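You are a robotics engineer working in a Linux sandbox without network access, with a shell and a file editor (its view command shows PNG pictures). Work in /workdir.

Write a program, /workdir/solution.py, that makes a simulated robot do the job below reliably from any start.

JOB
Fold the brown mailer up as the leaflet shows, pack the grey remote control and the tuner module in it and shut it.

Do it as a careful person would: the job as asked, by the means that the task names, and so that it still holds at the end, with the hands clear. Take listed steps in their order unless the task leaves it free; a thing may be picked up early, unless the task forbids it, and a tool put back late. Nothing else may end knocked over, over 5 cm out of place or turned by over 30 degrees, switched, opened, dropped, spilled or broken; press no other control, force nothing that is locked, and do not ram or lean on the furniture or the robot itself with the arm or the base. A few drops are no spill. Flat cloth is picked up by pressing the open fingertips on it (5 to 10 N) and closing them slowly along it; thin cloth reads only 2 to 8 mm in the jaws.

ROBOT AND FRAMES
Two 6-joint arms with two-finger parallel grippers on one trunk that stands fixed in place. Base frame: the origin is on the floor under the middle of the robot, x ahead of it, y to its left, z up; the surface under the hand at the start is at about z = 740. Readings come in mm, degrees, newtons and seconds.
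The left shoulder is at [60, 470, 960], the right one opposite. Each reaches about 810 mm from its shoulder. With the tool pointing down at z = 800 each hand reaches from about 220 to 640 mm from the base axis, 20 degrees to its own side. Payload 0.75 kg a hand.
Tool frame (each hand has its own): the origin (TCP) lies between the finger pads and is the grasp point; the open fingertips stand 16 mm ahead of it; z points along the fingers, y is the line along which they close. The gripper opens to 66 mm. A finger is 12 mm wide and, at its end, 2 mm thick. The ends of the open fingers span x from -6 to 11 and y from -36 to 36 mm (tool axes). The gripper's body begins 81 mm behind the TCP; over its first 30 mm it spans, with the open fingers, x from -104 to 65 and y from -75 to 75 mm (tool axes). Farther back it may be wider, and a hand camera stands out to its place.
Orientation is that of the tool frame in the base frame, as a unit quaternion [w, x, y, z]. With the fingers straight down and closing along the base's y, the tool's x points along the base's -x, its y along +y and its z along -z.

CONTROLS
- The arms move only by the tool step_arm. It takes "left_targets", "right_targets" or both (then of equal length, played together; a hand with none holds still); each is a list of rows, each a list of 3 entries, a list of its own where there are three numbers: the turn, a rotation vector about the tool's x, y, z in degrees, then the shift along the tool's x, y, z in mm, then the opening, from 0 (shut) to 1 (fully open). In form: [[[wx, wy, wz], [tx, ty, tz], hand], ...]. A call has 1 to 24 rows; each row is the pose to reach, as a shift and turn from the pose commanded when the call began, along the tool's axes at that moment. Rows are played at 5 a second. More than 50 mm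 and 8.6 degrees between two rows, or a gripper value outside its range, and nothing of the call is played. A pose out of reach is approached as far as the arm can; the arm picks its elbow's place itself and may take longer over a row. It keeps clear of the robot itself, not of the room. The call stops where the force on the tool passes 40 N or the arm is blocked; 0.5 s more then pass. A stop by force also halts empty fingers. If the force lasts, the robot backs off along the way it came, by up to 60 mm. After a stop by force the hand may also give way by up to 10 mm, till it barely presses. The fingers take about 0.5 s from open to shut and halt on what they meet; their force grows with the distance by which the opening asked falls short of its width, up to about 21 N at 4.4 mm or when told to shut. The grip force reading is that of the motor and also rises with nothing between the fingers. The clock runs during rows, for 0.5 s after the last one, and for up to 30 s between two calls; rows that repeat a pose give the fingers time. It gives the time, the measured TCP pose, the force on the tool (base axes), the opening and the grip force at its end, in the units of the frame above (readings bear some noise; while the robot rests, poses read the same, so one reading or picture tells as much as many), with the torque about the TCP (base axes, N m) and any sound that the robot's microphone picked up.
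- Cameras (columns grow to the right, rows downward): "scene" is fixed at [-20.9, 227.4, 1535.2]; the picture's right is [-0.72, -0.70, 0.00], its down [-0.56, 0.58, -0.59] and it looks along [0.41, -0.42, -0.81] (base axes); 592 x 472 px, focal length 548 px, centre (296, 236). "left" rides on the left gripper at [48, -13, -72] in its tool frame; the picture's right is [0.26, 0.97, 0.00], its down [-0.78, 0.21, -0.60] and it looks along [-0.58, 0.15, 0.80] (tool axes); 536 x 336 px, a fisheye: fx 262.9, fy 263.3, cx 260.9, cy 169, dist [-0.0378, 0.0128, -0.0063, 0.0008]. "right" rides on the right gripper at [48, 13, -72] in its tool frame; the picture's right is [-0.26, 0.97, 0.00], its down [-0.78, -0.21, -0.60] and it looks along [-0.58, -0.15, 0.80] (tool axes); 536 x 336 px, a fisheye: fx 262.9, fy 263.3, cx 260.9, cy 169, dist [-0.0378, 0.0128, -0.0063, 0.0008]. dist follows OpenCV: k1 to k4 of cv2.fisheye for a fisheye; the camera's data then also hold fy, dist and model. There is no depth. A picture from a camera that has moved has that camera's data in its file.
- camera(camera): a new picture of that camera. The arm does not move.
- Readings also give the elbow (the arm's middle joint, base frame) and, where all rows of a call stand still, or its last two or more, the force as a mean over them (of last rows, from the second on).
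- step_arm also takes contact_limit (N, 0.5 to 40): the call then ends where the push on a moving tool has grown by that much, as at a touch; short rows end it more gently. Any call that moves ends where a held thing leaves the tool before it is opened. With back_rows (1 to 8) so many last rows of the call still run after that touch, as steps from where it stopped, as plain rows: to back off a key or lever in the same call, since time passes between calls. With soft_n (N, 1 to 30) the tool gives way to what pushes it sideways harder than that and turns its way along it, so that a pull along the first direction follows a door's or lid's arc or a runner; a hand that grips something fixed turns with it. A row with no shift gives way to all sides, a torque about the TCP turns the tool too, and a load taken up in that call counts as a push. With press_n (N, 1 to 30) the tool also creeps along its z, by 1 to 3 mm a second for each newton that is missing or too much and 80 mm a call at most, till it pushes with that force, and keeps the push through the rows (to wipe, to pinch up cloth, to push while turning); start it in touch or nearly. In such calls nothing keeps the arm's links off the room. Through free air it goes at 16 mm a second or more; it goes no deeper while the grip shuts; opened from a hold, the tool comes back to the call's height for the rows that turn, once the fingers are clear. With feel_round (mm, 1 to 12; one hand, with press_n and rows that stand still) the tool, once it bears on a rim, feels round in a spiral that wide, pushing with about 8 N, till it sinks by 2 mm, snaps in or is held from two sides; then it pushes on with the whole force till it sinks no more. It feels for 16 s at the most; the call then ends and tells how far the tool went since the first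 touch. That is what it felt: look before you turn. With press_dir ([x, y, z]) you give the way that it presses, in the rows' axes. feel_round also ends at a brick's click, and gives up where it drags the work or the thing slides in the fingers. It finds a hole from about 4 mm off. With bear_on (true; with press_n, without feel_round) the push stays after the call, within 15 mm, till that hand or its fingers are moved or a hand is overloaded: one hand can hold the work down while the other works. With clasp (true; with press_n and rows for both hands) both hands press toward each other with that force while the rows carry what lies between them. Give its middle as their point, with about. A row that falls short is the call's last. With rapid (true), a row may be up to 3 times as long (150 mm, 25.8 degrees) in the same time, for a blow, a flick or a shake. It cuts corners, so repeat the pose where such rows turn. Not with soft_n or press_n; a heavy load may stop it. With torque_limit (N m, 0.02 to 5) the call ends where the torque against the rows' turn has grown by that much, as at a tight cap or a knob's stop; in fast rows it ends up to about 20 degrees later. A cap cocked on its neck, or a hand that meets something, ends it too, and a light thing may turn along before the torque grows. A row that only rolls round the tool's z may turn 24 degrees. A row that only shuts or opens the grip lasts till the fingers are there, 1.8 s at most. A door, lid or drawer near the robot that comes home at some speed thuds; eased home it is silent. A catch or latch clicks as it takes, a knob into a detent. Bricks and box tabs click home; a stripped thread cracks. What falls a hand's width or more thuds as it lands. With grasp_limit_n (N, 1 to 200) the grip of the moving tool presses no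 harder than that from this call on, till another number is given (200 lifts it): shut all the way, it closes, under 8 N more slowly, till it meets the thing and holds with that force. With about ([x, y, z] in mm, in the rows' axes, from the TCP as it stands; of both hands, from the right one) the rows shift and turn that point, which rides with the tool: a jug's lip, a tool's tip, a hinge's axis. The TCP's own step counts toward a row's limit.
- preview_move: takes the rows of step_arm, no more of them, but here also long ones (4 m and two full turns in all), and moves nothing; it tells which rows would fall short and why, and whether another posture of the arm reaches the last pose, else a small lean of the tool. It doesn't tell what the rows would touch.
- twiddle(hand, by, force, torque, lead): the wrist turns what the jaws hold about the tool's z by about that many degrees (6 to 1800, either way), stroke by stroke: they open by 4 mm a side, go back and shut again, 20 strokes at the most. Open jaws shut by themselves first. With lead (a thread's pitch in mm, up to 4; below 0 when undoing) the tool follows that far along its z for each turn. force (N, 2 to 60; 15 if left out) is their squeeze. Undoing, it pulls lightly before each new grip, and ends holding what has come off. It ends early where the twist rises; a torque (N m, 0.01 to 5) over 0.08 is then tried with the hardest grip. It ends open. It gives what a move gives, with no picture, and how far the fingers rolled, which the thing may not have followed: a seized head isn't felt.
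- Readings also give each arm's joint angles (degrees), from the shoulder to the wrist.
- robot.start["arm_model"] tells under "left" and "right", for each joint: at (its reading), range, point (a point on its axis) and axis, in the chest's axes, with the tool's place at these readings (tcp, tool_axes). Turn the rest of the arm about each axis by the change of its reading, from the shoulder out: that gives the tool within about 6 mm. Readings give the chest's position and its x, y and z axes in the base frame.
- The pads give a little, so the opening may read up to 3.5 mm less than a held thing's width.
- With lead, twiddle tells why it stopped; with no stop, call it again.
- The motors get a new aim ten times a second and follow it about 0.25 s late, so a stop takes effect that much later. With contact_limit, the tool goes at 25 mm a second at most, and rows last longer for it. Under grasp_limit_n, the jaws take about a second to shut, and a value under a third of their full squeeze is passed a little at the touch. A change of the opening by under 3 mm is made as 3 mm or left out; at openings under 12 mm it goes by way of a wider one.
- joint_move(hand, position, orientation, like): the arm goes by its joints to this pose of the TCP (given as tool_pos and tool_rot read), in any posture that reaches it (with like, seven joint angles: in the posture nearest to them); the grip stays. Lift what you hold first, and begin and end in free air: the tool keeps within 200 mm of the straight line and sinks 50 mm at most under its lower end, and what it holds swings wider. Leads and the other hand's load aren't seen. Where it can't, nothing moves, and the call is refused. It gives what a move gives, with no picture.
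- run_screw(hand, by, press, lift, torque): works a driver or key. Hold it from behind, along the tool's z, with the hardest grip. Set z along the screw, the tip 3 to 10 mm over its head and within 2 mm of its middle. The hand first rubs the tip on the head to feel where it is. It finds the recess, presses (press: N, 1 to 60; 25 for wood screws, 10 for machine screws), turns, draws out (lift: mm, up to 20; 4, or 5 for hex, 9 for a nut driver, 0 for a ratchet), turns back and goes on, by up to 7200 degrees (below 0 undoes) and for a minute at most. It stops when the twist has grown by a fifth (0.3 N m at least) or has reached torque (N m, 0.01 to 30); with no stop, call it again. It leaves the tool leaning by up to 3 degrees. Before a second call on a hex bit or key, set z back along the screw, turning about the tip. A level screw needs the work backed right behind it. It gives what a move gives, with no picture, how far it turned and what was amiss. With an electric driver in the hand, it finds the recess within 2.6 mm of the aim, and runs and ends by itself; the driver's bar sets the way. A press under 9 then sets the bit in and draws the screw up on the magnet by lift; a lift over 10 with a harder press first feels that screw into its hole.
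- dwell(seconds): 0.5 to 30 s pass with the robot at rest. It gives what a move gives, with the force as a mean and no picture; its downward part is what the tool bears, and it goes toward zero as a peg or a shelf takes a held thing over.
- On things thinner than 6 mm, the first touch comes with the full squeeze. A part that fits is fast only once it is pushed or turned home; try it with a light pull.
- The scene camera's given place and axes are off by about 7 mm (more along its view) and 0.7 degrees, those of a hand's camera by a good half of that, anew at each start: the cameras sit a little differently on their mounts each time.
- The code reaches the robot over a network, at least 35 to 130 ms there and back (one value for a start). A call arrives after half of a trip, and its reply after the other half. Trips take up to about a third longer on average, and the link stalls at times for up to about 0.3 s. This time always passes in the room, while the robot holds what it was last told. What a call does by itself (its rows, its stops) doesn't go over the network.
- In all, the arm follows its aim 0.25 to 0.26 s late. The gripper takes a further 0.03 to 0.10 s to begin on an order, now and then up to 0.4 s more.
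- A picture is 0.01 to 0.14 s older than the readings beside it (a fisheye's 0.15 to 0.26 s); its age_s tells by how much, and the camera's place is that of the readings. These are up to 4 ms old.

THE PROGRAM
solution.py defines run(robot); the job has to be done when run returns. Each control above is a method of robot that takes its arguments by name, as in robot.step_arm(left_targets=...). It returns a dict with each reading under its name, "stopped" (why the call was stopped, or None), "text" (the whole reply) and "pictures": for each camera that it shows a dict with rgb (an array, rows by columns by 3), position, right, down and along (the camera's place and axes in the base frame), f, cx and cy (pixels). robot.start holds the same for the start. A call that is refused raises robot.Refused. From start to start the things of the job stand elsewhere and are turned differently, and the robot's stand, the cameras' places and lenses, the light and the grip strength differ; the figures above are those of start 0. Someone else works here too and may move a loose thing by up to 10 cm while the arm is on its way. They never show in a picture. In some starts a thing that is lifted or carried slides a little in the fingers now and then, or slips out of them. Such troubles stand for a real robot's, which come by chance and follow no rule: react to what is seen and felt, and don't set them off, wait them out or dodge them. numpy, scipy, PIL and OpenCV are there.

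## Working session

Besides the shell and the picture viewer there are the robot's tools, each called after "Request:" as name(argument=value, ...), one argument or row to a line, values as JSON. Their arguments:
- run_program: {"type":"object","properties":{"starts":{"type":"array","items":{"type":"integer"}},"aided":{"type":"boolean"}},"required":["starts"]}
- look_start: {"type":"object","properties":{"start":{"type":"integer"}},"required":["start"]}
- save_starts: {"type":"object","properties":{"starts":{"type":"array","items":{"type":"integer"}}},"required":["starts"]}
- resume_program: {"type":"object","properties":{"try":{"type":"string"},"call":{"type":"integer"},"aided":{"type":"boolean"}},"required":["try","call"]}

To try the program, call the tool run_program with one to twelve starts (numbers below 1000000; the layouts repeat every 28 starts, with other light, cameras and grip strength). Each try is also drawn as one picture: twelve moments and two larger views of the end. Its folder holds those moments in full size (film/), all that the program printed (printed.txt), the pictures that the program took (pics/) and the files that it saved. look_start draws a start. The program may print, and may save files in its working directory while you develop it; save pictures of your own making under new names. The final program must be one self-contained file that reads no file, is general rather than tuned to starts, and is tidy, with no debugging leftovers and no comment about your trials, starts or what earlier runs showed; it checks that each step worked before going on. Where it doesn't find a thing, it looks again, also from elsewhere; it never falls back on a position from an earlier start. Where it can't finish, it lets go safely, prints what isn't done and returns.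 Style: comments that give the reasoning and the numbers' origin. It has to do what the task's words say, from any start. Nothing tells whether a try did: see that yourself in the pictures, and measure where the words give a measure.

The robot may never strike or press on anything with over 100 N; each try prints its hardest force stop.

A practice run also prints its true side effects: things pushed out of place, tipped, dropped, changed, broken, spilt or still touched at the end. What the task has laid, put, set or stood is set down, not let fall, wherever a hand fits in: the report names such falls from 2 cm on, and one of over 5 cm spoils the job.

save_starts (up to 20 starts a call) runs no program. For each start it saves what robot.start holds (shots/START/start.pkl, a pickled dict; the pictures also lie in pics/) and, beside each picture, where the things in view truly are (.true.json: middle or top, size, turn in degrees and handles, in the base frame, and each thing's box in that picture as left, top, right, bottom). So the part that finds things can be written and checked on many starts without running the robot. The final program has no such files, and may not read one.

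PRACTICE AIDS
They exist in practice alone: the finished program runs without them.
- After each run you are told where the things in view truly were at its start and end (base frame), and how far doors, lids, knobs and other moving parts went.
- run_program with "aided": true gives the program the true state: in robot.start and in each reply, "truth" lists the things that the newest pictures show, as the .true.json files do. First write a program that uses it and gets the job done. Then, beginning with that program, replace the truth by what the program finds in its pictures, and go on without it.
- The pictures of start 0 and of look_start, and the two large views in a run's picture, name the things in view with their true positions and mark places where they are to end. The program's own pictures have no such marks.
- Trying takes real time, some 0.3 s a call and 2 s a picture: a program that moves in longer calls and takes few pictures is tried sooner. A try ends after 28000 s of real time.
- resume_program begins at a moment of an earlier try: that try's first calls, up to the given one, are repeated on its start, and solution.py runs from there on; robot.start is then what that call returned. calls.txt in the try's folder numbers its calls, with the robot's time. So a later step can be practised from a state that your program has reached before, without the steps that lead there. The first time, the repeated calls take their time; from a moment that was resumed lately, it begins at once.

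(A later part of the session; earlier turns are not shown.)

```bash
cd /workdir && cat src/c_vision.py; cat dry2.py; cat rs.sh; cat sv.py
```

```text
# -------------------------------------------------------------------------------------- vision

def ramp(value, zero, one):
    return np.clip((value - zero) / (one - zero), 0, 1).astype(np.float32)


def sample(image, uv):
    return map_coordinates(image, [uv[..., 1], uv[..., 0]], order=1)


def stated_pose(picture):
    """A camera's pose as the picture gives it (its axes are rounded, hence the SVD)."""
    U, _, V = np.linalg.svd(np.c_[picture['right'], picture['down'], picture['along']])
    return pose(picture['position'], U @ V)


class View:
    """A picture, its camera's pose, and how much each pixel looks like card, mat or grey."""

    def __init__(self, picture, camera, fingers=()):
        self.picture, self.camera = picture, camera
        self.shape = picture['rgb'].shape[:2]
        # Ratios of the channels do not change with shade. The green mat is in every picture and
        # serves as the white balance: its log ratios are taken to be -0.19 and 0.19.
        rgb = cv2.GaussianBlur(picture['rgb'].astype(np.float32), (0, 0), .8) + 4
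        red, yellow = np.log(rgb[..., 0] / rgb[..., 1]), np.log(rgb[..., 1] / rgb[..., 2])
        light = rgb.max(-1)
        green = (red < -.1) & (yellow > .03) & (light > 40)
        mat_light = 100.0
        if green.sum() > 1500:
            red -= np.median(red[green]) + .19
            yellow -= np.median(yellow[green]) - .19
            mat_light = np.median(light[green])
        # Then grey things lie near (0.04, 0.02) and card near (0.15, 0.26).
        brown = .4 * red + .9 * yellow
        # The corners of a fisheye's picture are black, and the fingers hide a part.
        seen = cv2.circle(np.zeros(self.shape, np.uint8), (int(picture['cx']), int(picture['cy'])),
                          int(1.05 * picture['f']), 1, -1)
        for finger in fingers:
            cv2.fillConvexPoly(seen, cv2.convexHull(self.lens(finger).astype(np.int32)), 0)
        self.seen = cv2.erode(seen, np.ones((7, 7), np.uint8)).astype(np.float32)
        # Very dark pixels have no hue to speak of, nor have those burnt out by a glint.
        hued = ramp(light, 25, 45) * ramp(rgb.min(-1), 245, 215) * self.seen
        self.mat = ramp(red, 0, -.09) * ramp(light / mat_light, 2.1, 1.7) * hued
        self.green = self.mat * ramp(yellow, -.05, .05)
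        self.card = ramp(brown, .11, .18) * ramp(red, 0, .06) * hued        # the bare table counts too
        self.ground = np.maximum(self.mat, self.card)
        self.grey = (self.seen - self.ground) * ramp(light / mat_light, .75, 1.05)
        self.card_only = self.card - np.maximum(self.mat, self.grey)
        self.warmth = rgb[..., 0] - rgb[..., 1]

    def lens(self, points):
        """Pixels of points given in the camera's axes."""
        p = self.picture
        side = np.hypot(points[..., 0], points[..., 1]) + 1e-9
        if 'dist' in p:
            angle = np.minimum(np.arctan2(side, points[..., 2]), 1.6)
            scale = angle * np.polyval([*p['dist'][::-1], 1], angle ** 2) / side
        else:
            scale = 1 / np.maximum(points[..., 2], 1)
        return points[..., :2] * scale[..., None] * (p['f'], p.get('fy', p['f'])) + (p['cx'], p['cy'])

    def project(self, points):
        return self.lens(apply(inv(self.camera), points))

    def cover(self, polygons):
        """Mask of the pixels that polygons (in pixels) cover."""
        mask = np.zeros(self.shape, np.uint8)
        for polygon in polygons:
            cv2.fillPoly(mask, [np.round(polygon * 16).astype(np.int32)], 1, shift=4)
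        return mask


class Plan:
    """A grid over the part of the table that the arms reach, to look at pictures from above."""
    CELL = 3.0
    X0, Y0 = 120.0, -620.0
    X, Y = np.meshgrid(np.arange(X0, 800, CELL), np.arange(Y0, 560, CELL))

    @classmethod
    def of(cls, view, image, height):
        points = np.stack([cls.X, cls.Y, np.full(cls.X.shape, TABLE + height)], -1)
        return sample(image, view.project(points)).astype(np.float32)

    @classmethod
    def mean(cls, views, layer, height):
        """A layer, averaged over the views that show each cell; 0 where none does."""
        return (sum(cls.of(view, layer(view), height) for view in views)
                / np.maximum(sum(cls.of(view, view.seen, height) for view in views), 1))

    @classmethod
    def cover(cls, polygons, grow=0):
        mask = np.zeros(cls.X.shape, np.uint8)
        for polygon in polygons:
            cv2.fillPoly(mask, [np.round((polygon[:, :2] - (cls.X0, cls.Y0)) / cls.CELL).astype(np.int32)], 1)
        return cls.grown(mask, grow)

    @classmethod
    def grown(cls, mask, by):
        return cv2.distanceTransform((mask == 0).astype(np.uint8), cv2.DIST_L2, 5) * cls.CELL <= by

    @classmethod
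    def filled(cls, mask, by):
        """The mask without its holes and notches of up to that radius."""
        return ~cls.grown(~cls.grown(mask, by), by)

    @classmethod
    def search(cls, evidence, polygons, yaws, rim, allowed=True):
        """Best place of a flat shape: the evidence is to be 1 within it and -1 in a band round it.

        rim gives the band's inner and outer distance. Returns a score of at most 1, and the pose.
        """
        n = int((max(norm(p[:, :2], axis=1).max() for p in polygons) + rim[1]) / cls.CELL) + 1
        best = (-1.0, None)
        for yaw in yaws:
            shape = np.zeros((2 * n + 1, 2 * n + 1), np.uint8)
            for p in polygons:
                cv2.fillPoly(shape, [np.round((p @ rot(Z_AXIS, yaw).T)[:, :2] / cls.CELL + n).astype(np.int32)], 1)
            band = cls.grown(shape, rim[1]) & ~cls.grown(shape, rim[0])
            kernel = np.float32(shape / shape.sum() - band / band.sum()) / 2
            score = cv2.filter2D(evidence, -1, kernel, borderType=cv2.BORDER_CONSTANT) * allowed
            at = np.unravel_index(score.argmax(), score.shape)
            if score[at] > best[0]:
                best = (float(score[at]), on_table(cls.X[at], cls.Y[at], yaw))
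        return best


def find_blank(view):
    """Score and rough pose of the flat blank; hidden parts count neither for nor against it."""
    evidence = Plan.of(view, view.card - view.mat, CARD)
    return Plan.search(evidence, mailer_faces(np.eye(4), {})[::2], range(-180, 180, 5), (0, 25))


def match_outline(view, polygons, inside, outside, contrast, reach):
    """Pair the silhouette of polygons (in pixels) with steps from inside to outside in the picture.

    Returns the indices of the paired points, their outward normals, their distances from the
    step, and how many silhouette points were in view.
    """
    mask = view.cover(polygons).astype(np.float32)
    uv = np.concatenate(polygons)
    along = np.concatenate([np.roll(p, -1, 0) - np.roll(p, 1, 0) for p in polygons])
    normal = along[:, ::-1] * (1, -1) / (norm(along, axis=1, keepdims=True) + 1e-9)
    normal *= np.where(sample(mask, uv + 2 * normal) > .5, -1, 1)[:, None]
    keep = (sample(view.seen, uv + 3 * normal) > .9) & (sample(view.seen, uv - 3 * normal) > .9)
    keep &= (sample(mask, uv - 1.5 * normal) > .9) & (sample(mask, uv - 3 * normal) > .9)
    keep &= (sample(mask, uv + 1.3 * normal) < .3) & (sample(mask, uv + 4 * normal) < .1)
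    index = np.flatnonzero(keep)
    offsets = np.arange(-reach, reach + .1, .5)
    line = uv[index, None] + normal[index, None] * np.arange(-reach - 3, reach + 3.1, .5)[:, None]
    a, b, c = (sample(image, line) for image in (inside, outside, contrast))
    n = len(offsets)
    step = (a[:, :n] + a[:, 2:n + 2]) * (b[:, 10:n + 10] + b[:, 12:]) / 4
    slope = c[:, 4:n + 4] - c[:, 8:n + 8]
    best = np.argmax(step * slope * np.exp(-(offsets / reach) ** 2), 1).clip(1, n - 2)
    rows = np.arange(len(index))
    before, peak, after = (slope[rows, best + k] for k in (-1, 0, 1))
    distance = offsets[best] + (.25 * (before - after) / np.minimum(before - 2 * peak + after, -1e-6)).clip(-.5, .5)
    good = (step[rows, best] > .4) & (peak > 0)
    return index[good], normal[index[good]], distance[good], len(index)


class Fit:
    """Bends a model onto its silhouette in a picture (robust Gauss-Newton with a prior).

    model(x) gives polygons in the camera's axes; sigma is how far each x may be from zero;
    reaches are the search distances, in pixels, of the rounds.
    """

    def __init__(self, view, model, sigma, evidence, reaches):
        sigma = np.asarray(sigma, float)
        self.x, self.count, self.share, self.error = np.zeros(len(sigma)), 0, 0.0, np.inf
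        for reach in reaches:
            polygons = [view.lens(p) for p in model(self.x)]
            index, normal, distance, in_view = match_outline(view, polygons, *evidence, reach)
            if len(index) < 12:
                self.count = 0
                return
            uv = np.concatenate(polygons)[index]
            J = np.stack([((view.lens(np.concatenate(model(self.x + d))[index]) - uv) * normal).sum(1) / .05
                          for d in .05 * np.eye(len(sigma))], 1)
            # Neighbouring points err together, so each counts as if it were several times worse.
            scale, step = max(reach / 5, .6), np.zeros(len(sigma))
            for _ in range(8):
                weight = 1 / (1 + ((J @ step - distance) / scale) ** 2) / (2 * scale) ** 2
                self.information = J.T * weight @ J
                step = np.linalg.solve(self.information + np.diag(sigma ** -2),
                                       J.T @ (weight * distance) - self.x / sigma ** 2)
            self.x = self.x + step
            miss = abs(J @ step - distance)
            self.count, self.error = int((miss < 1.5).sum()), float(np.median(miss))
            self.share = self.count / in_view

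    def spread(self):
        """How uncertain each x is from the picture alone."""
        return np.sqrt(np.diag(inv(self.information + 1e-4 * np.eye(len(self.x)))))


def card_evidence(view):
    return view.card, np.maximum(view.mat, view.grey), view.warmth


def fit_camera(view, B, rough):
    """Where the camera truly is, from the outline of the flat blank at B."""
    faces = mailer_faces(B, {})
    camera = view.camera
    if rough:
        # An uncalibrated hand is up to 6 degrees and 25 mm off, which looks like 10 degrees.
        points = np.stack([Plan.X, Plan.Y, np.full(Plan.X.shape, TABLE + CARD)], -1)
        blank = Plan.cover(faces)
        inner, outer = blank & Plan.grown(~blank, 12), Plan.grown(blank, 12) & ~blank
        sign = np.r_[np.ones(inner.sum()), -np.ones(outer.sum())][::7]
        points = apply(inv(camera), np.r_[points[inner], points[outer]][::7])
        evidence = view.card - view.mat
        tilts = np.arange(-12, 12.1, 1.5)
        turns = [from_rotvec((a, b, c)) for a in tilts for b in tilts for c in (-6, -3, 0, 3, 6)]
        camera = camera @ pose(R=max(turns, key=lambda R: sample(evidence, view.lens(points @ R)) @ sign))

    def model(x):
        to_camera = inv(camera @ from_six(x))
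        return [apply(to_camera, face) for face in faces]

    fit = Fit(view, model, (20, 20, 20, 6, 6, 6), card_evidence(view), (18, 12, 8, 5, 3, 3))
    return camera @ from_six(fit.x), fit


def overlap(view, B, angles):
    """Pixels of card, less those of anything else, within the mailer's silhouette."""
    mask = view.cover([view.project(face) for face in mailer_faces(B, angles)[::2]])
    return (mask * view.card_only).sum()


def scan_crease(view, B, angles, name, choices):
    """The best of these angles for a crease; a slight pull toward the expected one settles ties."""
    return float(max(choices, key=lambda a: overlap(view, B, {**angles, name: a}) - abs(a - angles.get(name, 0))))


def scan_place(view, B, angles):
    """The best pose for a mailer that may have been moved by 10 cm."""
    shifts = range(-112, 113, 16)
    return max((B @ planar((x, y, yaw)) for x in shifts for y in shifts for yaw in range(-20, 21, 10)),
               key=lambda T: overlap(view, T, angles))


def fit_mailer(view, B, angles, loose, reach=20):
    """Pose and crease angles of the mailer, starting from B and angles.

    loose tells for each crease that may have turned by how many degrees.
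    """
    names = list(loose)

    def state(x):
        return B @ planar(x), {**angles, **{n: angles.get(n, 0.0) + d for n, d in zip(names, x[3:])}}

    def model(x):
        T, turned = state(x)
        return mailer_faces(inv(view.camera) @ T, turned)

    reaches = [r for r in (20, 14, 9, 6, 4, 3, 3) if r <= reach]
    fit = Fit(view, model, [10, 10, 4, *loose.values()], card_evidence(view), reaches)
    return *state(fit.x), fit


def find_block(views, size, allowed, level=0.0):
    """Score and rough pose of a colourless block that lies within the allowed cells of the plan."""
    evidence = Plan.mean(views, lambda view: view.seen - 2 * view.ground, level + size[2])
    # The band begins 8 mm out, because a side of the block shows beside its top.
    return Plan.search(evidence, block_faces(np.eye(4), size)[:1], range(0, 180, 6), (8, 20), allowed)


def fit_block(view, T, size):
    """A colourless block's pose from its outline, starting from T."""
    faces = block_faces(np.eye(4), size)

    def model(x):
        # Blur lets the ground's colour eat into the block, so it may look a little smaller.
        return [apply(inv(view.camera) @ T @ planar(x), face * (1 + x[3] / size[0], 1 + x[4] / size[1], 1)) for face in faces]

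    fit = Fit(view, model, (8, 8, 6, 2, 3), (view.seen - view.ground, view.ground, -view.ground), (12, 8, 5, 4))
    return T @ planar(fit.x), fit
"""dry2.py first_step B.x B.y yaw [leaf]: kinematic run of solution.py with clearances."""
import sys,pickle,os,inspect
import numpy as np
from scipy.spatial import cKDTree
exec(open('/workdir/solution.py').read())
def _box(x,y,z,step=7.):
    ax=[np.linspace(a,b,max(2,int((b-a)/step)+1)) for a,b in(x,y,z)]; G=np.stack(np.meshgrid(*ax,indexing='ij'),-1); m=np.zeros(G.shape[:3],bool)
    m[[0,-1]]=True; m[:,[0,-1]]=True; m[:,:,[0,-1]]=True; return G[m]
def _finger(z0,z1):
    out=[]
    for z in np.arange(z0,z1,-4.):
        yi=np.interp(-z,[-16.5,50,74],[0,7,8]); yo=np.interp(-z,[-16.5,20,40,74],[2,20,25,26]); xa=np.interp(-z,[-16.5,42,56],[-3,-25,-19]); xb=np.interp(-z,[-16.5,42,56],[8,26,20])
        out.append(_box((xa,xb),(yi,yo),(z,z+.01),6.))
    return np.concatenate(out)
FT=_finger(16.5,-82)
BODY=np.concatenate([_box((-19,19),(-75,75),(-98,-81)),_box((-37,12),(-18,18),(-134,-87)),_box((-68,-37),(-12,12),(-134,-118)),
    apply(pose((-87,0,-117),rot((0,1,0),25)),_box((-23,23),(-22,22),(-13,13))),_box((-30,38),(-30,30),(-225,-134),12)])
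def shape(a,g):
    cam=np.concatenate([_box((44,65),(-13*a.sign-13,-13*a.sign+13),(-92,-70)),_box((20,46),(-13*a.sign-6,-13*a.sign+6),(-90,-84))])
    return np.concatenate([(FT+[0,33*g,0])*[1,s,1] for s in(1,-1)]),np.concatenate([BODY,cam])
def poly_dist(P,poly):
    poly=np.array(poly,float); a=poly; e=np.roll(poly,-1,0)-a; d=P[:,None,:2]-a; t=np.clip((d*e).sum(-1)/(e*e).sum(-1),0,1)
    r=norm(d-t[...,None]*e,axis=-1).min(1)
    cr=((a[:,1]>P[:,None,1])!=((a+e)[:,1]>P[:,None,1]))&(d[...,0]<e[:,0]*d[...,1]/np.where(e[:,1]==0,1e-9,e[:,1]))
    return np.hypot(np.where(cr.sum(1)%2,0,r),P[:,2])-1.4
LEAF=float(os.environ.get('LEAF',640)); WIDE=float(os.environ.get('WIDE',300))
class Refused(Exception): pass
class Fake:
    Refused=Refused
    def __init__(s,start):
        s.start=start; s.r=dict(start); s.arms={h:Arm(h,k,start) for h,k in(('left',1),('right',-1))}; s.T={h:a.reading for h,a in s.arms.items()}; s.rows=0; s.calls=0
    def step_arm(s,left_targets=None,right_targets=None,**k):
        s.calls+=1; s.rows+=len(left_targets or right_targets)
        for h,rows in(('left',left_targets),('right',right_targets)):
            if rows is None: continue
            assert len(rows)<=24; prev=np.eye(4)
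            for w,t,g in rows:
                D=pose(t,from_rotvec(w)); d,a=gap(prev,D); prev=D; assert d<=50 and a<=8.6 and 0<=g<=1,(d,a,g)
                q=s.arms[h].solve(s.T[h]@D); assert joint_margin(q)>0,('limit',q)
            s.T[h]=T=s.T[h]@D; s.r=dict(s.r); s.r[h+'_tool_pos']=T[:3,3].tolist(); s.r[h+'_tool_rot']=np.roll(Rotation.from_matrix(T[:3,:3]).as_quat(),1).tolist(); s.r[h+'_joint angles']=np.insert(q,2,0).tolist(); s.r[h+'_grip_width']=66*g if g else 40
        return s.r
    def joint_move(s,**k): return s.r
    def check(s,b,orders,who):
        free=any(f.function in('travel','park','scan_table') for f in inspect.stack(0)[:6]); n=len(next(iter(orders.values()))); worst={}; F=panel_frames(b.angles)
        def low(k,v): worst[k]=min(worst.get(k,1e9),v)
        for i in sorted({*range(0,n,2),n-1}):
            rows={a:orders[a][i].row if a in orders else a.row for a in b.arms}; W={a:[apply(r.pose,p) for p in shape(a,r.grip)] for a,r in rows.items()}
            for a in orders:
                h=a.name[0]; P=np.concatenate(W[a]); Q=P[abs(P[:,1])<200]
                if len(Q): low(h+'leaf',((LEAF-Q[:,0])*.866+(Q[:,2]-740)*.5).min()-10)
                low(h+'deck',np.hypot(np.maximum(P[:,0]-185,0),np.maximum(P[:,2]-833,0)).min()-8); low(h+'table',W[a][1][:,2].min()-765)
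                Q=P[P[:,2]<860]
                if len(Q) and h=='l': low('wide',WIDE-Q[:,1].max())
                low(h+'joint',joint_margin(orders[a][i].joints)-8)
                if b.B is not None:
                  for name in PANELS:
                    Q=apply(inv(b.B@F[name]),P if free else W[a][1]); Q=Q[abs(Q[:,2])<15]
                    if len(Q): low(h+('~' if free else 'body ')+short(name),poly_dist(Q,PANELS[name][3]).min()-(10 if free else 4))
            low('hands',cKDTree(np.concatenate(W[b.left])).query(np.concatenate(W[b.right])[::2],distance_upper_bound=60)[0].min()-15)
        bad=' '.join(f'{k}:{v:.0f}' for k,v in worst.items() if v<0)
        if bad: print('  ',who,[f.function for f in inspect.stack(0) if f.function in [x.__name__ for x in STEPS]],bad)
    def prepare(s,b,names,first):
        b.B=on_table(*map(float,sys.argv[2:5])); b.goal=b.B; b.angles['back']=12.*(names.index(sys.argv[1])>4); b.room=LEAF
        k=names.index(sys.argv[1]); A=b.angles; b.left_edge=float(os.environ.get('EDGE',280))
        if k>names.index('prepare_right'): A.update({n:86. for n in A if 'ear' in n}); A.update({n:20. for n in A if 'inner' in n})
        if k>names.index('raise_lid'): A.update(front=88.,back=88.)
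        for side in('left','right'):
            if k>names.index('lock_'+side): A.update({n:90. for n in A if n.startswith(side) and 'wing' not in n})
        if k>names.index('crease_right'): A.update({'tuck':54.,'right wing':91.})
        if k>names.index('crease_left'): A.update({'left wing':91.})
        b.goods={'tuner module':on_table(500,230,50),'remote control':on_table(420,-370,80)}; b.park(*b.arms)
        return names.index(sys.argv[1])
Bench.look=lambda b,arm=None:None
Bench.measure=lambda *a:True
def _sight(b,arm,sights):
    for x,y,z,hd,p,r in sights:
        R=arm.mirror@aim(hd,p,r)@arm.mirror; T=max([pose(b.B[:3,3]+arm.mirror@(x,y+k,z)-R@TIP,R) for k in(0,40,80,120)],key=lambda T:min(arm.margin(T),10))
        b.travel(arm,Row(T,1.))
    b.park(arm); return True
Bench.sight_blank=_sight; Bench.find_blank=lambda b:None
class Good: share=1
locate_goods=lambda b,*a:scan_table(b)
find_block=lambda v,size,*a:(1,SPY[1].goods['tuner module' if size[0]==40 else 'remote control'])
fit_block=lambda v,T,size:(T,Good)
XS=[16,-21,-33,-18,25,25]
def find_inside(b,v,name,r): return XS.pop(0)
def clear_table(b): return on_table(min(WORK_X,LEAF-END_X-8),-10,0)
_roll=roll_side
def roll_side(b,arm): _roll(b,arm); b.clicks=2
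_init=Bench.__init__
def _i(b,r): _init(b,r); SPY.append(b)
Bench.__init__=_i
RESUME=None; UNTIL=os.environ.get('UNTIL','')
if __name__=='__main__':
    os.makedirs('/tmp/dry',exist_ok=True); os.chdir('/tmp/dry'); f=Fake(pickle.load(open('/workdir/shots/%s/start.pkl'%os.environ.get('S',10),'rb'))); run(f); print(f.calls,'calls',f.rows/5+f.calls*.6,'s')
#!/bin/bash
# rs.sh N [grep pattern]: say.txt of the last N runs (headline lines only unless a pattern is given)
cd /workdir
for d in $(ls -d runs/* | tail -${1:-1}); do echo "== $d"; if [ -n "$2" ]; then grep -E "$2" $d/say.txt; else grep -vE '^#[0-9]+ \. ' $d/say.txt; fi | cut -c1-${W:-170}; done
"""sv.py run[_start] calls... : sheet of logged views with overlays (yellow: estimate, red: truth)"""
import sys,glob,pickle,os
exec(''.join(open(f).read() for f in sorted(glob.glob('/workdir/src/[a-c]_*.py'))))
from tools import mosaic
np.set_printoptions(precision=1,suppress=True,linewidth=200)
def rd(r): 
    n,_,s=str(r).partition('_'); return sorted(glob.glob(f'/workdir/runs/{int(n):03d}_start{s or "*"}'))[0]
def load(r): return pickle.load(open(rd(r)+'/log.pkl','rb'))
def view(e):
    v=View(e['picture'],e['camera']); m=e['seen'].astype(np.float32)*v.seen; v.seen=m
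    for k in('mat','card','grey','card_only','ground','green'): setattr(v,k,getattr(v,k)*m)
    return v
def draw(im,v,faces,col,k):
    for f in faces:
        if (apply(inv(v.camera),f)[:,2]>3).all(): cv2.polylines(im,[(((v.project(f)+.5)*k-.5)*16).astype(np.int32)],True,col,1,cv2.LINE_AA,4)
def image(e,mode='o',k=1):
    v=view(e); im=np.clip(e['picture']['rgb'][...,::-1].astype(float)**.8*3.2,0,255).astype(np.uint8)
    if 'c' in mode: im=(np.dstack([v.grey,v.mat+v.grey*.6,v.card])*255).clip(0,255).astype(np.uint8)
    im=cv2.resize(im,None,fx=k,fy=k,interpolation=cv2.INTER_CUBIC if k>1 else cv2.INTER_AREA)
    if 't' in mode and e['tB'] is not None: draw(im,v,mailer_faces(e['tB'],e['tang'])[1::2],(0,0,255),k)
    if 'o' in mode and e['B'] is not None: draw(im,v,mailer_faces(e.get('fitB',e['B']),e.get('fit',e['angles']))[1::2],(0,255,255),k)
    cv2.putText(im,f"{e['n']}{e['cam'][0]}",(3,14),0,.5,(0,255,255),1); return im
if __name__=='__main__':
    ims=[]; mode=os.environ.get('M','o'); k=float(os.environ.get('K',1))
    for a in sys.argv[1:]:
        r,_,c=a.partition(':'); L=load(r); ims+=[image(e,mode,k) for e in L if not c or str(e['n']) in c.split(',')]
    mosaic(ims,'/workdir/v/a.png',int(os.environ.get('C',3)),1)
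```

```bash
cd /workdir && ls runs | tail -22 | tr '\n' ' '; echo; grep -E "SURVEY|BLOCK|MARK|STOP|hold_front" runs/078_start25/say.txt | tail -32 | cut -c1-190; echo; cat runs/085*/say.txt | cut -c1-170
```

```text
081_start8 082_start8 083_start25 084_start25 085_start25 086_start0 086_start1 086_start15 086_start3 087_start1 088_start1 089_start1 089_start25 089_start3 090_start0 090_start1 090_start15 090_start3 091_start3 092_start3 093_start3 094_start3 
#298 SURVEY lock_left:6 r True n252 s0.88 e0.21 B [384. -17.   3.] off [-5.2  0.7  0.2] front=79/90 ltop=0/7 linn=28/18
#306 SURVEY lock_left:18 l True n298 s0.82 e0.31 B [386. -18.   1.] off [-5.9 -1.2 -0.7] front=83/90 ltop=0/7 linn=24/18
#333 MARK lock_left t 671.9 real 320 
#336 SURVEY pack_tuner:1 r True n202 s0.82 e0.21 B [377. -12.  -0.] off [-4.8  0.2 -0.4] 
#347 BLOCK _fit_block:3 n188 s0.92 e0.25 [467. 264.   3.] off [-4.7 -6.9  0. ]
#349 BLOCK _fit_block:3 n173 s0.96 e0.33 [467. 266.   4.] off [-5.4 -5.2  0.5]
#360 SURVEY find_inside:2 l True n273 s0.87 e0.15 B [372. -13.  -1.] off [-7.7 -1.5  0.3] 
#360 BLOCK _fit_block:3 n162 s0.94 e0.20 [392. -13.  -2.] off [-6.9 -9.4 -0.8]
#367 SURVEY find_inside:2 l True n279 s0.89 e0.20 B [370. -12.  -1.] off [-6.6 -0.3 -0.5] 
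#367 BLOCK _fit_block:3 n171 s0.94 e0.16 [358. -14.  -1.] off [-6.8 -8.5  0.1]
#374 SURVEY find_inside:2 l True n286 s0.90 e0.20 B [370. -12.  -1.] off [-6.5  0.2 -0.6] 
#374 BLOCK _fit_block:3 n183 s0.95 e0.20 [348. -13.  -1.] off [-7.  -7.9 -0.1]
#375 MARK pack_tuner t 743.9 real 350 
#377 BLOCK _fit_block:3 n260 s0.96 e0.24 [ 533. -358.    1.] off [-3.8  2.1  0.4]
#379 BLOCK _fit_block:3 n188 s0.94 e0.24 [ 533. -355.    1.] off [-4.3  5.2  0.4]
#391 SURVEY find_inside:2 r True n391 s0.98 e0.18 B [371. -11.  -0.] off [-6.5  0.5 -0.1] 
#391 BLOCK _fit_block:3 n252 s0.94 e0.13 [404.  -8.   0.] off [-6.1  0.3  0.2]
#392 MARK pack_remote t 779.3 real 364 
#393 . hold_front:2 l [-76.4 218.8 101.4] F [ 2 -1  3] w 30.0 
#394 . hold_front:3 l [-55.6  27.6  38.9] F [ 1 -3  4] w 30.0 
#395 . hold_front:4 l [-55.6  27.7  38.4] F [-1  0  6] w 1.7 
#399 SURVEY crease_right:5 r True n222 s0.81 e0.26 B [361.  -0.  -0.] off [-5.4 -0.4 -0.3] 
#419 SURVEY crease_right:10 l True n187 s0.85 e0.21 B [360.   1.   0.] off [-6.2  0.   0.4] tuck=39/52 rwin=90/92
#420 MARK crease_right t 854.4 real 401 
#421 . hold_front:2 r [-74.3 221.1  99.6] F [ 1 -1  2] w 30.0 
#422 . hold_front:3 r [-53.8  31.6  34.5] F [ 0 -3  3] w 30.0 
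#423 . hold_front:4 r [-54.3  31.5  34.1] F [ 1 -3  8] w 1.7 
#427 SURVEY crease_left:6 l True n174 s0.65 e0.15 B [361.   1.   0.] off [-6.2  0.2 -0.7] front=85/90 tuck=40/52
#439 SURVEY crease_left:10 r True n176 s0.94 e0.17 B [362.  -1.   0.] off [-5.4  0.4  0.4] tuck=42/52 lwin=90/94
#439 MARK crease_left t 902.9 real 425 
#444 STOP stopped in row 9 (right hand): the held thing left the tool; the commanded pose is now the
#454 SURVEY shut_lid:43 r True n160 s0.94 e0.16 B [382.   1.   2.] off [-5.4 -0.5  0.2] front=85/91 lid=36/52 tuck=90/45

#376 . pick:8 r [158.9 286.1  97.2] e [ 0  0 -3] F [-8  2  1] w 65.9 back=89 lbear=90 lout=90 ltop=94 linn=85 rfear=90 rout=90 rtop=93 rinn=87 front=89 rbear=90 lfear=90 
#377 . find 132 0.72 [ 531. -353.    0.]
#377 BLOCK _fit_block:3 n260 s0.96 e0.19 [ 533. -358.    1.] off [-4.4  2.   0.5]
#378 . pick:13 r [167.2 345.1  42.6] e [ 0  3 -2] F [0 0 2] w 65.9 
#379 BLOCK _fit_block:3 n188 s0.96 e0.22 [ 532. -354.    1.] off [-4.5  6.1  0.5]
#380 . pick:16 r [166.5 337.4   3.2] e [ 0 -1 -3] F [0 0 3] w 65.9 
#381 . pick:17 r [166.  337.4   2.7] e [-1 -1 -3] F [2 0 4] w 41.0 
#382 . put_in:11 r [165.  337.7  87.5] e [-2 -1 -8] F [ 0  0 -5] w 41.0 
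#384 . put_in:12 r [  7.1 232.9 118.8] e [ 2  1 -1] F [ 6 -6 -4] w 41.0 
#385 . put_in:13 r [28.4  6.  23.7] e [ 2  4 -5] F [-4  8  2] w 41.0 
#386 . put_in:14 r [34.8  4.8 21.6] e [7 3 1] F [-4  7  6] w 41.0 
#387 . put_in:15 r [35.   3.8 22.8] e [7 2 3] F [ 0 -2  2] w 49.6  B[378 -11   0]
#388 . put_in:16 r [22.5  6.7 34.6] e [  1   5 -11] F [  5 -11  -6] w 50.2 
#389 . put_in:17 r [  1.    6.3 119.4] e [  1   4 -11] F [ 1  0 -5] w 50.2 
#390 . settle_tuner:3 r [-33.1  91.7 185.9] e [ 2  2 -4] F [ 6 -9 -1] w 65.9 
#391 SURVEY settle_tuner:3 r True n394 s0.97 e0.14 B [371. -11.  -0.] off [-6.6  0.2 -0.2] 
#391 . find 68 0.84 [339. -14. 174.]
#391 BLOCK _fit_block:3 n219 s0.98 e0.17 [339. -10. 179.] off [-6.8 -2.8  0.1]
#392 . draw_tuner:9 r [ -8.6   3.4 125.4] e [-3  1 -5] F [-5  8  0] w 0.0 
#393 . draw_tuner:10 r [-12.4   5.2  40.2] e [ 2  3 -4] F [ 1 -1  2] w 0.0 
#394 . draw_tuner:11 r [-15.    4.3  20.7] e [3 2 2] F [-1  2 10] w 0.0 
#395 . draw_tuner:12 r [ 7.4 12.9 12.4] e [11 11 -6] F [-3  6  3] w 0.0 
#396 . draw_tuner:14 r [ -5.2   5.5 118.9] e [  1   4 -11] F [ 1 -2 -5] w 0.0 
#397 . settle_tuner:3 r [-33.5  92.1 182.8] e [ 2  2 -7] F [ 6 -9 -1] w 65.9 
#398 SURVEY settle_tuner:3 r True n316 s0.95 e0.18 B [369. -11.   0.] off [-8.8 -0.3  0.1] 
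#398 . find 68 0.85 [336. -14. 174.]
#398 BLOCK _fit_block:3 n198 s0.95 e0.23 [338.  -9. 174.] off [-9.6 -3.3  1.3]
#399 . draw_tuner:9 r [ -6.8   2.6 125.4] e [-1  1 -5] F [-5  9  0] w 0.0 
#400 . draw_tuner:10 r [-11.7   4.9  40.4] e [ 2  3 -3] F [ 0 -1  3] w 0.0 
#401 . draw_tuner:11 r [-13.1   3.8  20.7] e [4 2 2] F [-1  1  9] w 0.0 
#402 . draw_tuner:12 r [ 0.9  2.6 20.7] e [4 1 2] F [-7  8 10] w 0.0 
#403 . draw_tuner:14 r [ -5.4   6.1 118.6] e [  1   4 -11] F [ 1 -1 -5] w 0.0 
#404 . settle_tuner:3 r [-33.5  92.3 184.6] e [ 1  2 -5] F [ 7 -9 -1] w 65.9 
#405 SURVEY settle_tuner:3 r True n397 s0.99 e0.17 B [372. -11.  -0.] off [-6.3 -0.2 -0.1] 
#405 . find 68 0.55 [348. -11.   0.]
#405 BLOCK _fit_block:3 n221 s0.96 e0.16 [355.  -8.  -7.] off [-6.5 -3.4  0.2]
#405 . find 132 0.73 [402. -11.   0.]
#405 BLOCK _fit_block:3 n246 s0.96 e0.25 [405.  -7.  -0.] off [-6.2 -0.5 -0.4]
#406 . pack_remote:4 r [-42.7 319.  243.5] e [ 0 -1  0] F [ 6 -4  2] w 65.9 
#406 MARK pack_remote t 807.4 real 26 
#407 . hold_front:2 l [-75.6 217.   99.8] e [-1 -3  0] F [2 0 3] w 30.0 
#408 . hold_front:3 l [-55.7  27.7  38.2] e [1 0 0] F [1 0 3] w 30.0 
#409 . hold_front:4 l [-56.   28.1  37.1] e [ 1  0 -1] F [1 0 6] w 1.7 
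#410 . slide_tray:3 l [-67.1  37.3  37.1] e [ 2 -2 -1] F [  7 -10   0] w 1.7  B[367  -2  -1]
#411 . crease_right:4 l [-55.6  26.7  37. ] e [ 1 -1 -1] F [  7 -11   5] w 1.7 
#412 . crease_right:5 r [-39.1 149.9 187.3] e [ 1  0 -3] F [-4  5 -1] w 65.9 
#413 SURVEY crease_right:5 r True n249 s0.84 e0.26 B [362.  -0.  -1.] off [-5.3  0.6  0.4] 
#415 . crease_tuck:9 r [ 59.8 170.1 206.6] e [ 0  0 -1] F [1 0 2] w 40.1 
#416 . crease_tuck:10 r [ 59.5  52.7 202. ] e [ 0  0 -5] F [-4  4  2] w 40.1  B[366   0  -1]
#417 . crease_tuck:11 r [ 60.1  52.5 202.2] e [ 0 -1 -5] F [-4  3  2] w 1.7 
#419 . crease_tuck:12 r [ 28.9  50.9 189. ] e [-2 -2 -3] F [ 0 -2  1] w 1.7 lid=2 tuck=54
#420 . crease_tuck:13 r [ 31.5  52.9 189.3] e [ 1  0 -3] F [ 1 -2 -5] w 26.8 tuck=52
#421 . crease_tuck:14 r [ 31.6 170.2 191.3] e [ 1  0 -1] F [ 6 -2 -6] w 26.8 
#422 . crease_wing:14 r [113.6 212.4 166. ] e [ 0  0 -3] F [-6  1  2] w 65.7 
#423 . crease_wing:15 r [112.5 126.1 116.1] e [-1 -1 -3] F [-5  3  2] w 65.7 
#425 . crease_wing:16 r [ 68.5  53.9 116.3] e [ 3  1 -3] F [-6  5  3] w 65.9 lid=-3 rwin=140 B[365   3   0]
#426 . crease_wing:17 r [ 54.7  50.7 112.1] e [-2  0 -7] F [ 2 -2  0] w 6.3 lid=0 rwin=172
#427 . crease_wing:18 r [ 52.2 184.2 116.7] e [ 1  2 -3] F [ 5 -2 -6] w 65.5 rwin=92
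#428 . crease_right:8 r [-31.6 330.8 242.9] e [-1  0 -1] F [ 2  0 -4] w 65.5 
#429 . free_front:1 l [-60.2  29.9  37.2] e [-1  2 -1] F [-2  3 -2] w 1.7 
#430 . free_front:2 l [-60.8  29.   37.4] e [-2  1 -1] F [-2  4 -2] w 26.8 
#431 . free_front:3 l [-75.  218.3 100.7] e [ 0 -2  1] F [ 5 -5 -3] w 26.8 
#432 . crease_right:10 l [-71.8  61.9 198. ] e [-2  2 -2] F [-4 10 -2] w 65.7 
#433 SURVEY crease_right:10 l True n166 s0.83 e0.17 B [359.   4.   0.] off [-6.   0.7  0.5] tuck=38/52 rwin=90/92
#434 . crease_right:11 l [-29.  324.3 242.2] e [-1 -3 -1] F [ 6 -4  1] w 65.7 
#434 MARK crease_right t 882.3 real 64 
#435 . hold_front:2 r [-73.8 220.4  98.7] e [ 1  0 -1] F [ 1 -1  3] w 29.4 
#436 . hold_front:3 r [-55.4  30.9  33. ] e [ 2  3 -5] F [0 0 2] w 29.4 
#437 . hold_front:4 r [-55.5  30.9  32.8] e [ 2  3 -5] F [-1  0  6] w 1.7 
#438 . slide_tray:3 r [-55.9  32.3  32.8] e [ 0  1 -5] F [ 5 -9 -2] w 1.7 
#439 . crease_left:5 r [-56.9  29.4  32.9] e [ 0  1 -5] F [ 2 -5  1] w 1.7  B[365   1   1]
#440 . crease_left:6 l [-42.7 149.1 189.6] e [-3 -1  0] F [-5  6  0] w 65.7 
#441 SURVEY crease_left:6 l True n203 s0.77 e0.12 B [359.   1.   1.] off [-5.  -0.3 -0.3] 
#442 . crease_wing:14 l [110.  210.7 167. ] e [-3 -2 -2] F [-2  0  3] w 65.7 
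#443 . crease_wing:15 l [110.4 124.2 117.5] e [-3 -3 -1] F [-7  5  3] w 65.7 
#445 . crease_wing:16 l [ 67.2  54.  118.6] e [ 2  1 -1] F [-7  6  4] w 65.9 lwin=136 B[367  -4  -1]
#446 . crease_wing:17 l [ 55.3  51.  115.7] e [-1  1 -4] F [ 5 -2 -1] w 6.3 lwin=172
#447 . crease_wing:18 l [ 50.7 181.6 119.8] e [-1 -1  0] F [ 7 -2 -7] w 65.9 lwin=93
#448 . crease_left:8 l [-30.2 330.8 240.3] e [-3  0 -3] F [ 1  1 -5] w 65.9 
#449 . free_front:1 r [-54.6  33.4  32.7] e [ 2  6 -5] F [ 2 -6 -2] w 1.7 
#450 . free_front:2 r [-54.1  32.7  33. ] e [ 2  5 -5] F [ 5 -7 -2] w 26.8 
#451 . free_front:3 r [-72.9 220.6  99.3] e [ 2  1 -1] F [ 4 -5 -1] w 26.8 
#452 . crease_left:10 r [-69.4  62.  195.3] e [ 1  2 -5] F [-5  8 -2] w 65.7 
#453 SURVEY crease_left:10 r True n186 s0.93 e0.18 B [361.  -4.  -0.] off [-5.8  0.5 -0.3] lwin=90/93
#453 MARK crease_left t 930.6 real 89 
#454 . tuck_in:28 r [-30.1 326.1 243.7] e [ 1 -1  0] F [ 6 -4  2] w 65.7 
#455 . tuck_in:29 l [ 42.  100.8 232.9] e [-3  1 -3] F [-7  6 -1] w 0.0 
#456 . tuck_in:31 l [ 34.2   0.5 212. ] e [-3  0 -2] F [-6 12 -3] w 0.0 
#457 . tuck_in:31 l [ 33.4  -1.  208. ] e [-1 -1 -1] F [  5 -10   4] w 0.0 
#458 . tuck_in:38 l [  1.8   0.3 178.8] e [ 1  0 -4] F [  8 -13   1] w 0.0 back=91 lid=12 tuck=68
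#459 . tuck_in:38 l [-14.3  -0.3 158.7] e [ 6  3 -2] F [  7 -11   2] w 0.0 lid=20 tuck=85
#460 . tuck_in:34 r [ 70.9 139.  169.6] e [ 0  2 -2] F [-8  3  1] w 0.0 
#461 . tuck_in:35 r [69.  -2.1 95.1] e [-1  1 -7] F [-9  7  2] w 0.0 tuck=83
#462 . tuck_in:36 r [52.7 -0.8 88.8] e [  0   3 -11] F [12 -7 -4] w 0.0  B[365  -5   0]
#463 . tuck_in:38 l [-43.1  -3.3 128.1] e [ 1 -1  2] F [ 0 -7  3] w 0.0 lid=38 tuck=93 B[363  -6   1]
#463 . tuck_in:38 r [42.  -2.2 86.9] e [ -4   1 -10] F [11 -6 -1] w 0.0 
#464 . tuck_in:38 l [-46.7  -2.1 100.5] e [-1 -2  2] F [-3 -3  4] w 0.0 lid=45 tuck=113
#464 . tuck_in:38 r [39.7  0.2 85.3] e [-2  3 -7] F [5 0 0] w 0.0 
#465 . tuck_in:38 l [-42.6   1.3  82.7] e [4 0 2] F [-2 -1  4] w 0.0 lid=47 tuck=124
#465 . tuck_in:38 r [38.3  0.  84.7] e [ 0  3 -4] F [10 -5  4] w 0.0 
#466 . tuck_in:38 l [-45.1   1.3  67.2] e [7 1 2] F [-2 -2  3] w 0.0 lid=56
#466 . tuck_in:38 r [35.9  0.5 81.1] e [ 1  3 -3] F [ 7 -2  7] w 0.0 
#467 . tuck_in:41 l [-59.3  -0.9  65.5] e [ 0  0 -2] F [-2 -8 -5] w 0.0 lid=77 tuck=110
#467 . tuck_in:41 r [30.6  1.1 70.5] e [-2  4 -8] F [ 3  0 10] w 0.0 
#468 . tuck_in:43 l [-95.6  -0.3  66.2] e [ 0  1 -3] F [  1 -10  -5] w 0.0 lid=91 tuck=88
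#468 . tuck_in:43 r [27.6  2.3 63.8] e [ -4   5 -10] F [ 5 -3 13] w 0.0 
#469 . tuck_in:45 r [25.5 -0.8 66.2] e [ 0  2 -3] F [ 2 -2  0] w 0.0 
#470 . tuck_in:46 l [-96.5   1.2 154.3] e [-1  2 -5] F [ 1  0 -4] w 0.0 
#470 . tuck_in:46 r [ 24.7  -1.2 148.4] e [ -1   1 -11] F [ 1 -1 -5] w 0.0 
#471 . shut_lid:2 l [-35.3 334.7 243.7] e [0 1 0] F [ 6 -3  0] w 65.9 
#472 . shut_lid:3 r [-38.9 150.2 187.1] e [ 1  0 -3] F [ 6 -6 -1] w 65.9 
#473 SURVEY shut_lid:3 r True n248 s0.99 e0.12 B [357.  -8.   1.] off [-5.3 -0.4 -0.2] lid=86/91
#474 . shut_lid:6 r [-32.6 323.3 243.5] e [1 1 0] F [ 6 -3  0] w 65.9 
#474 MARK shut_lid t 972.5 real 107 
```

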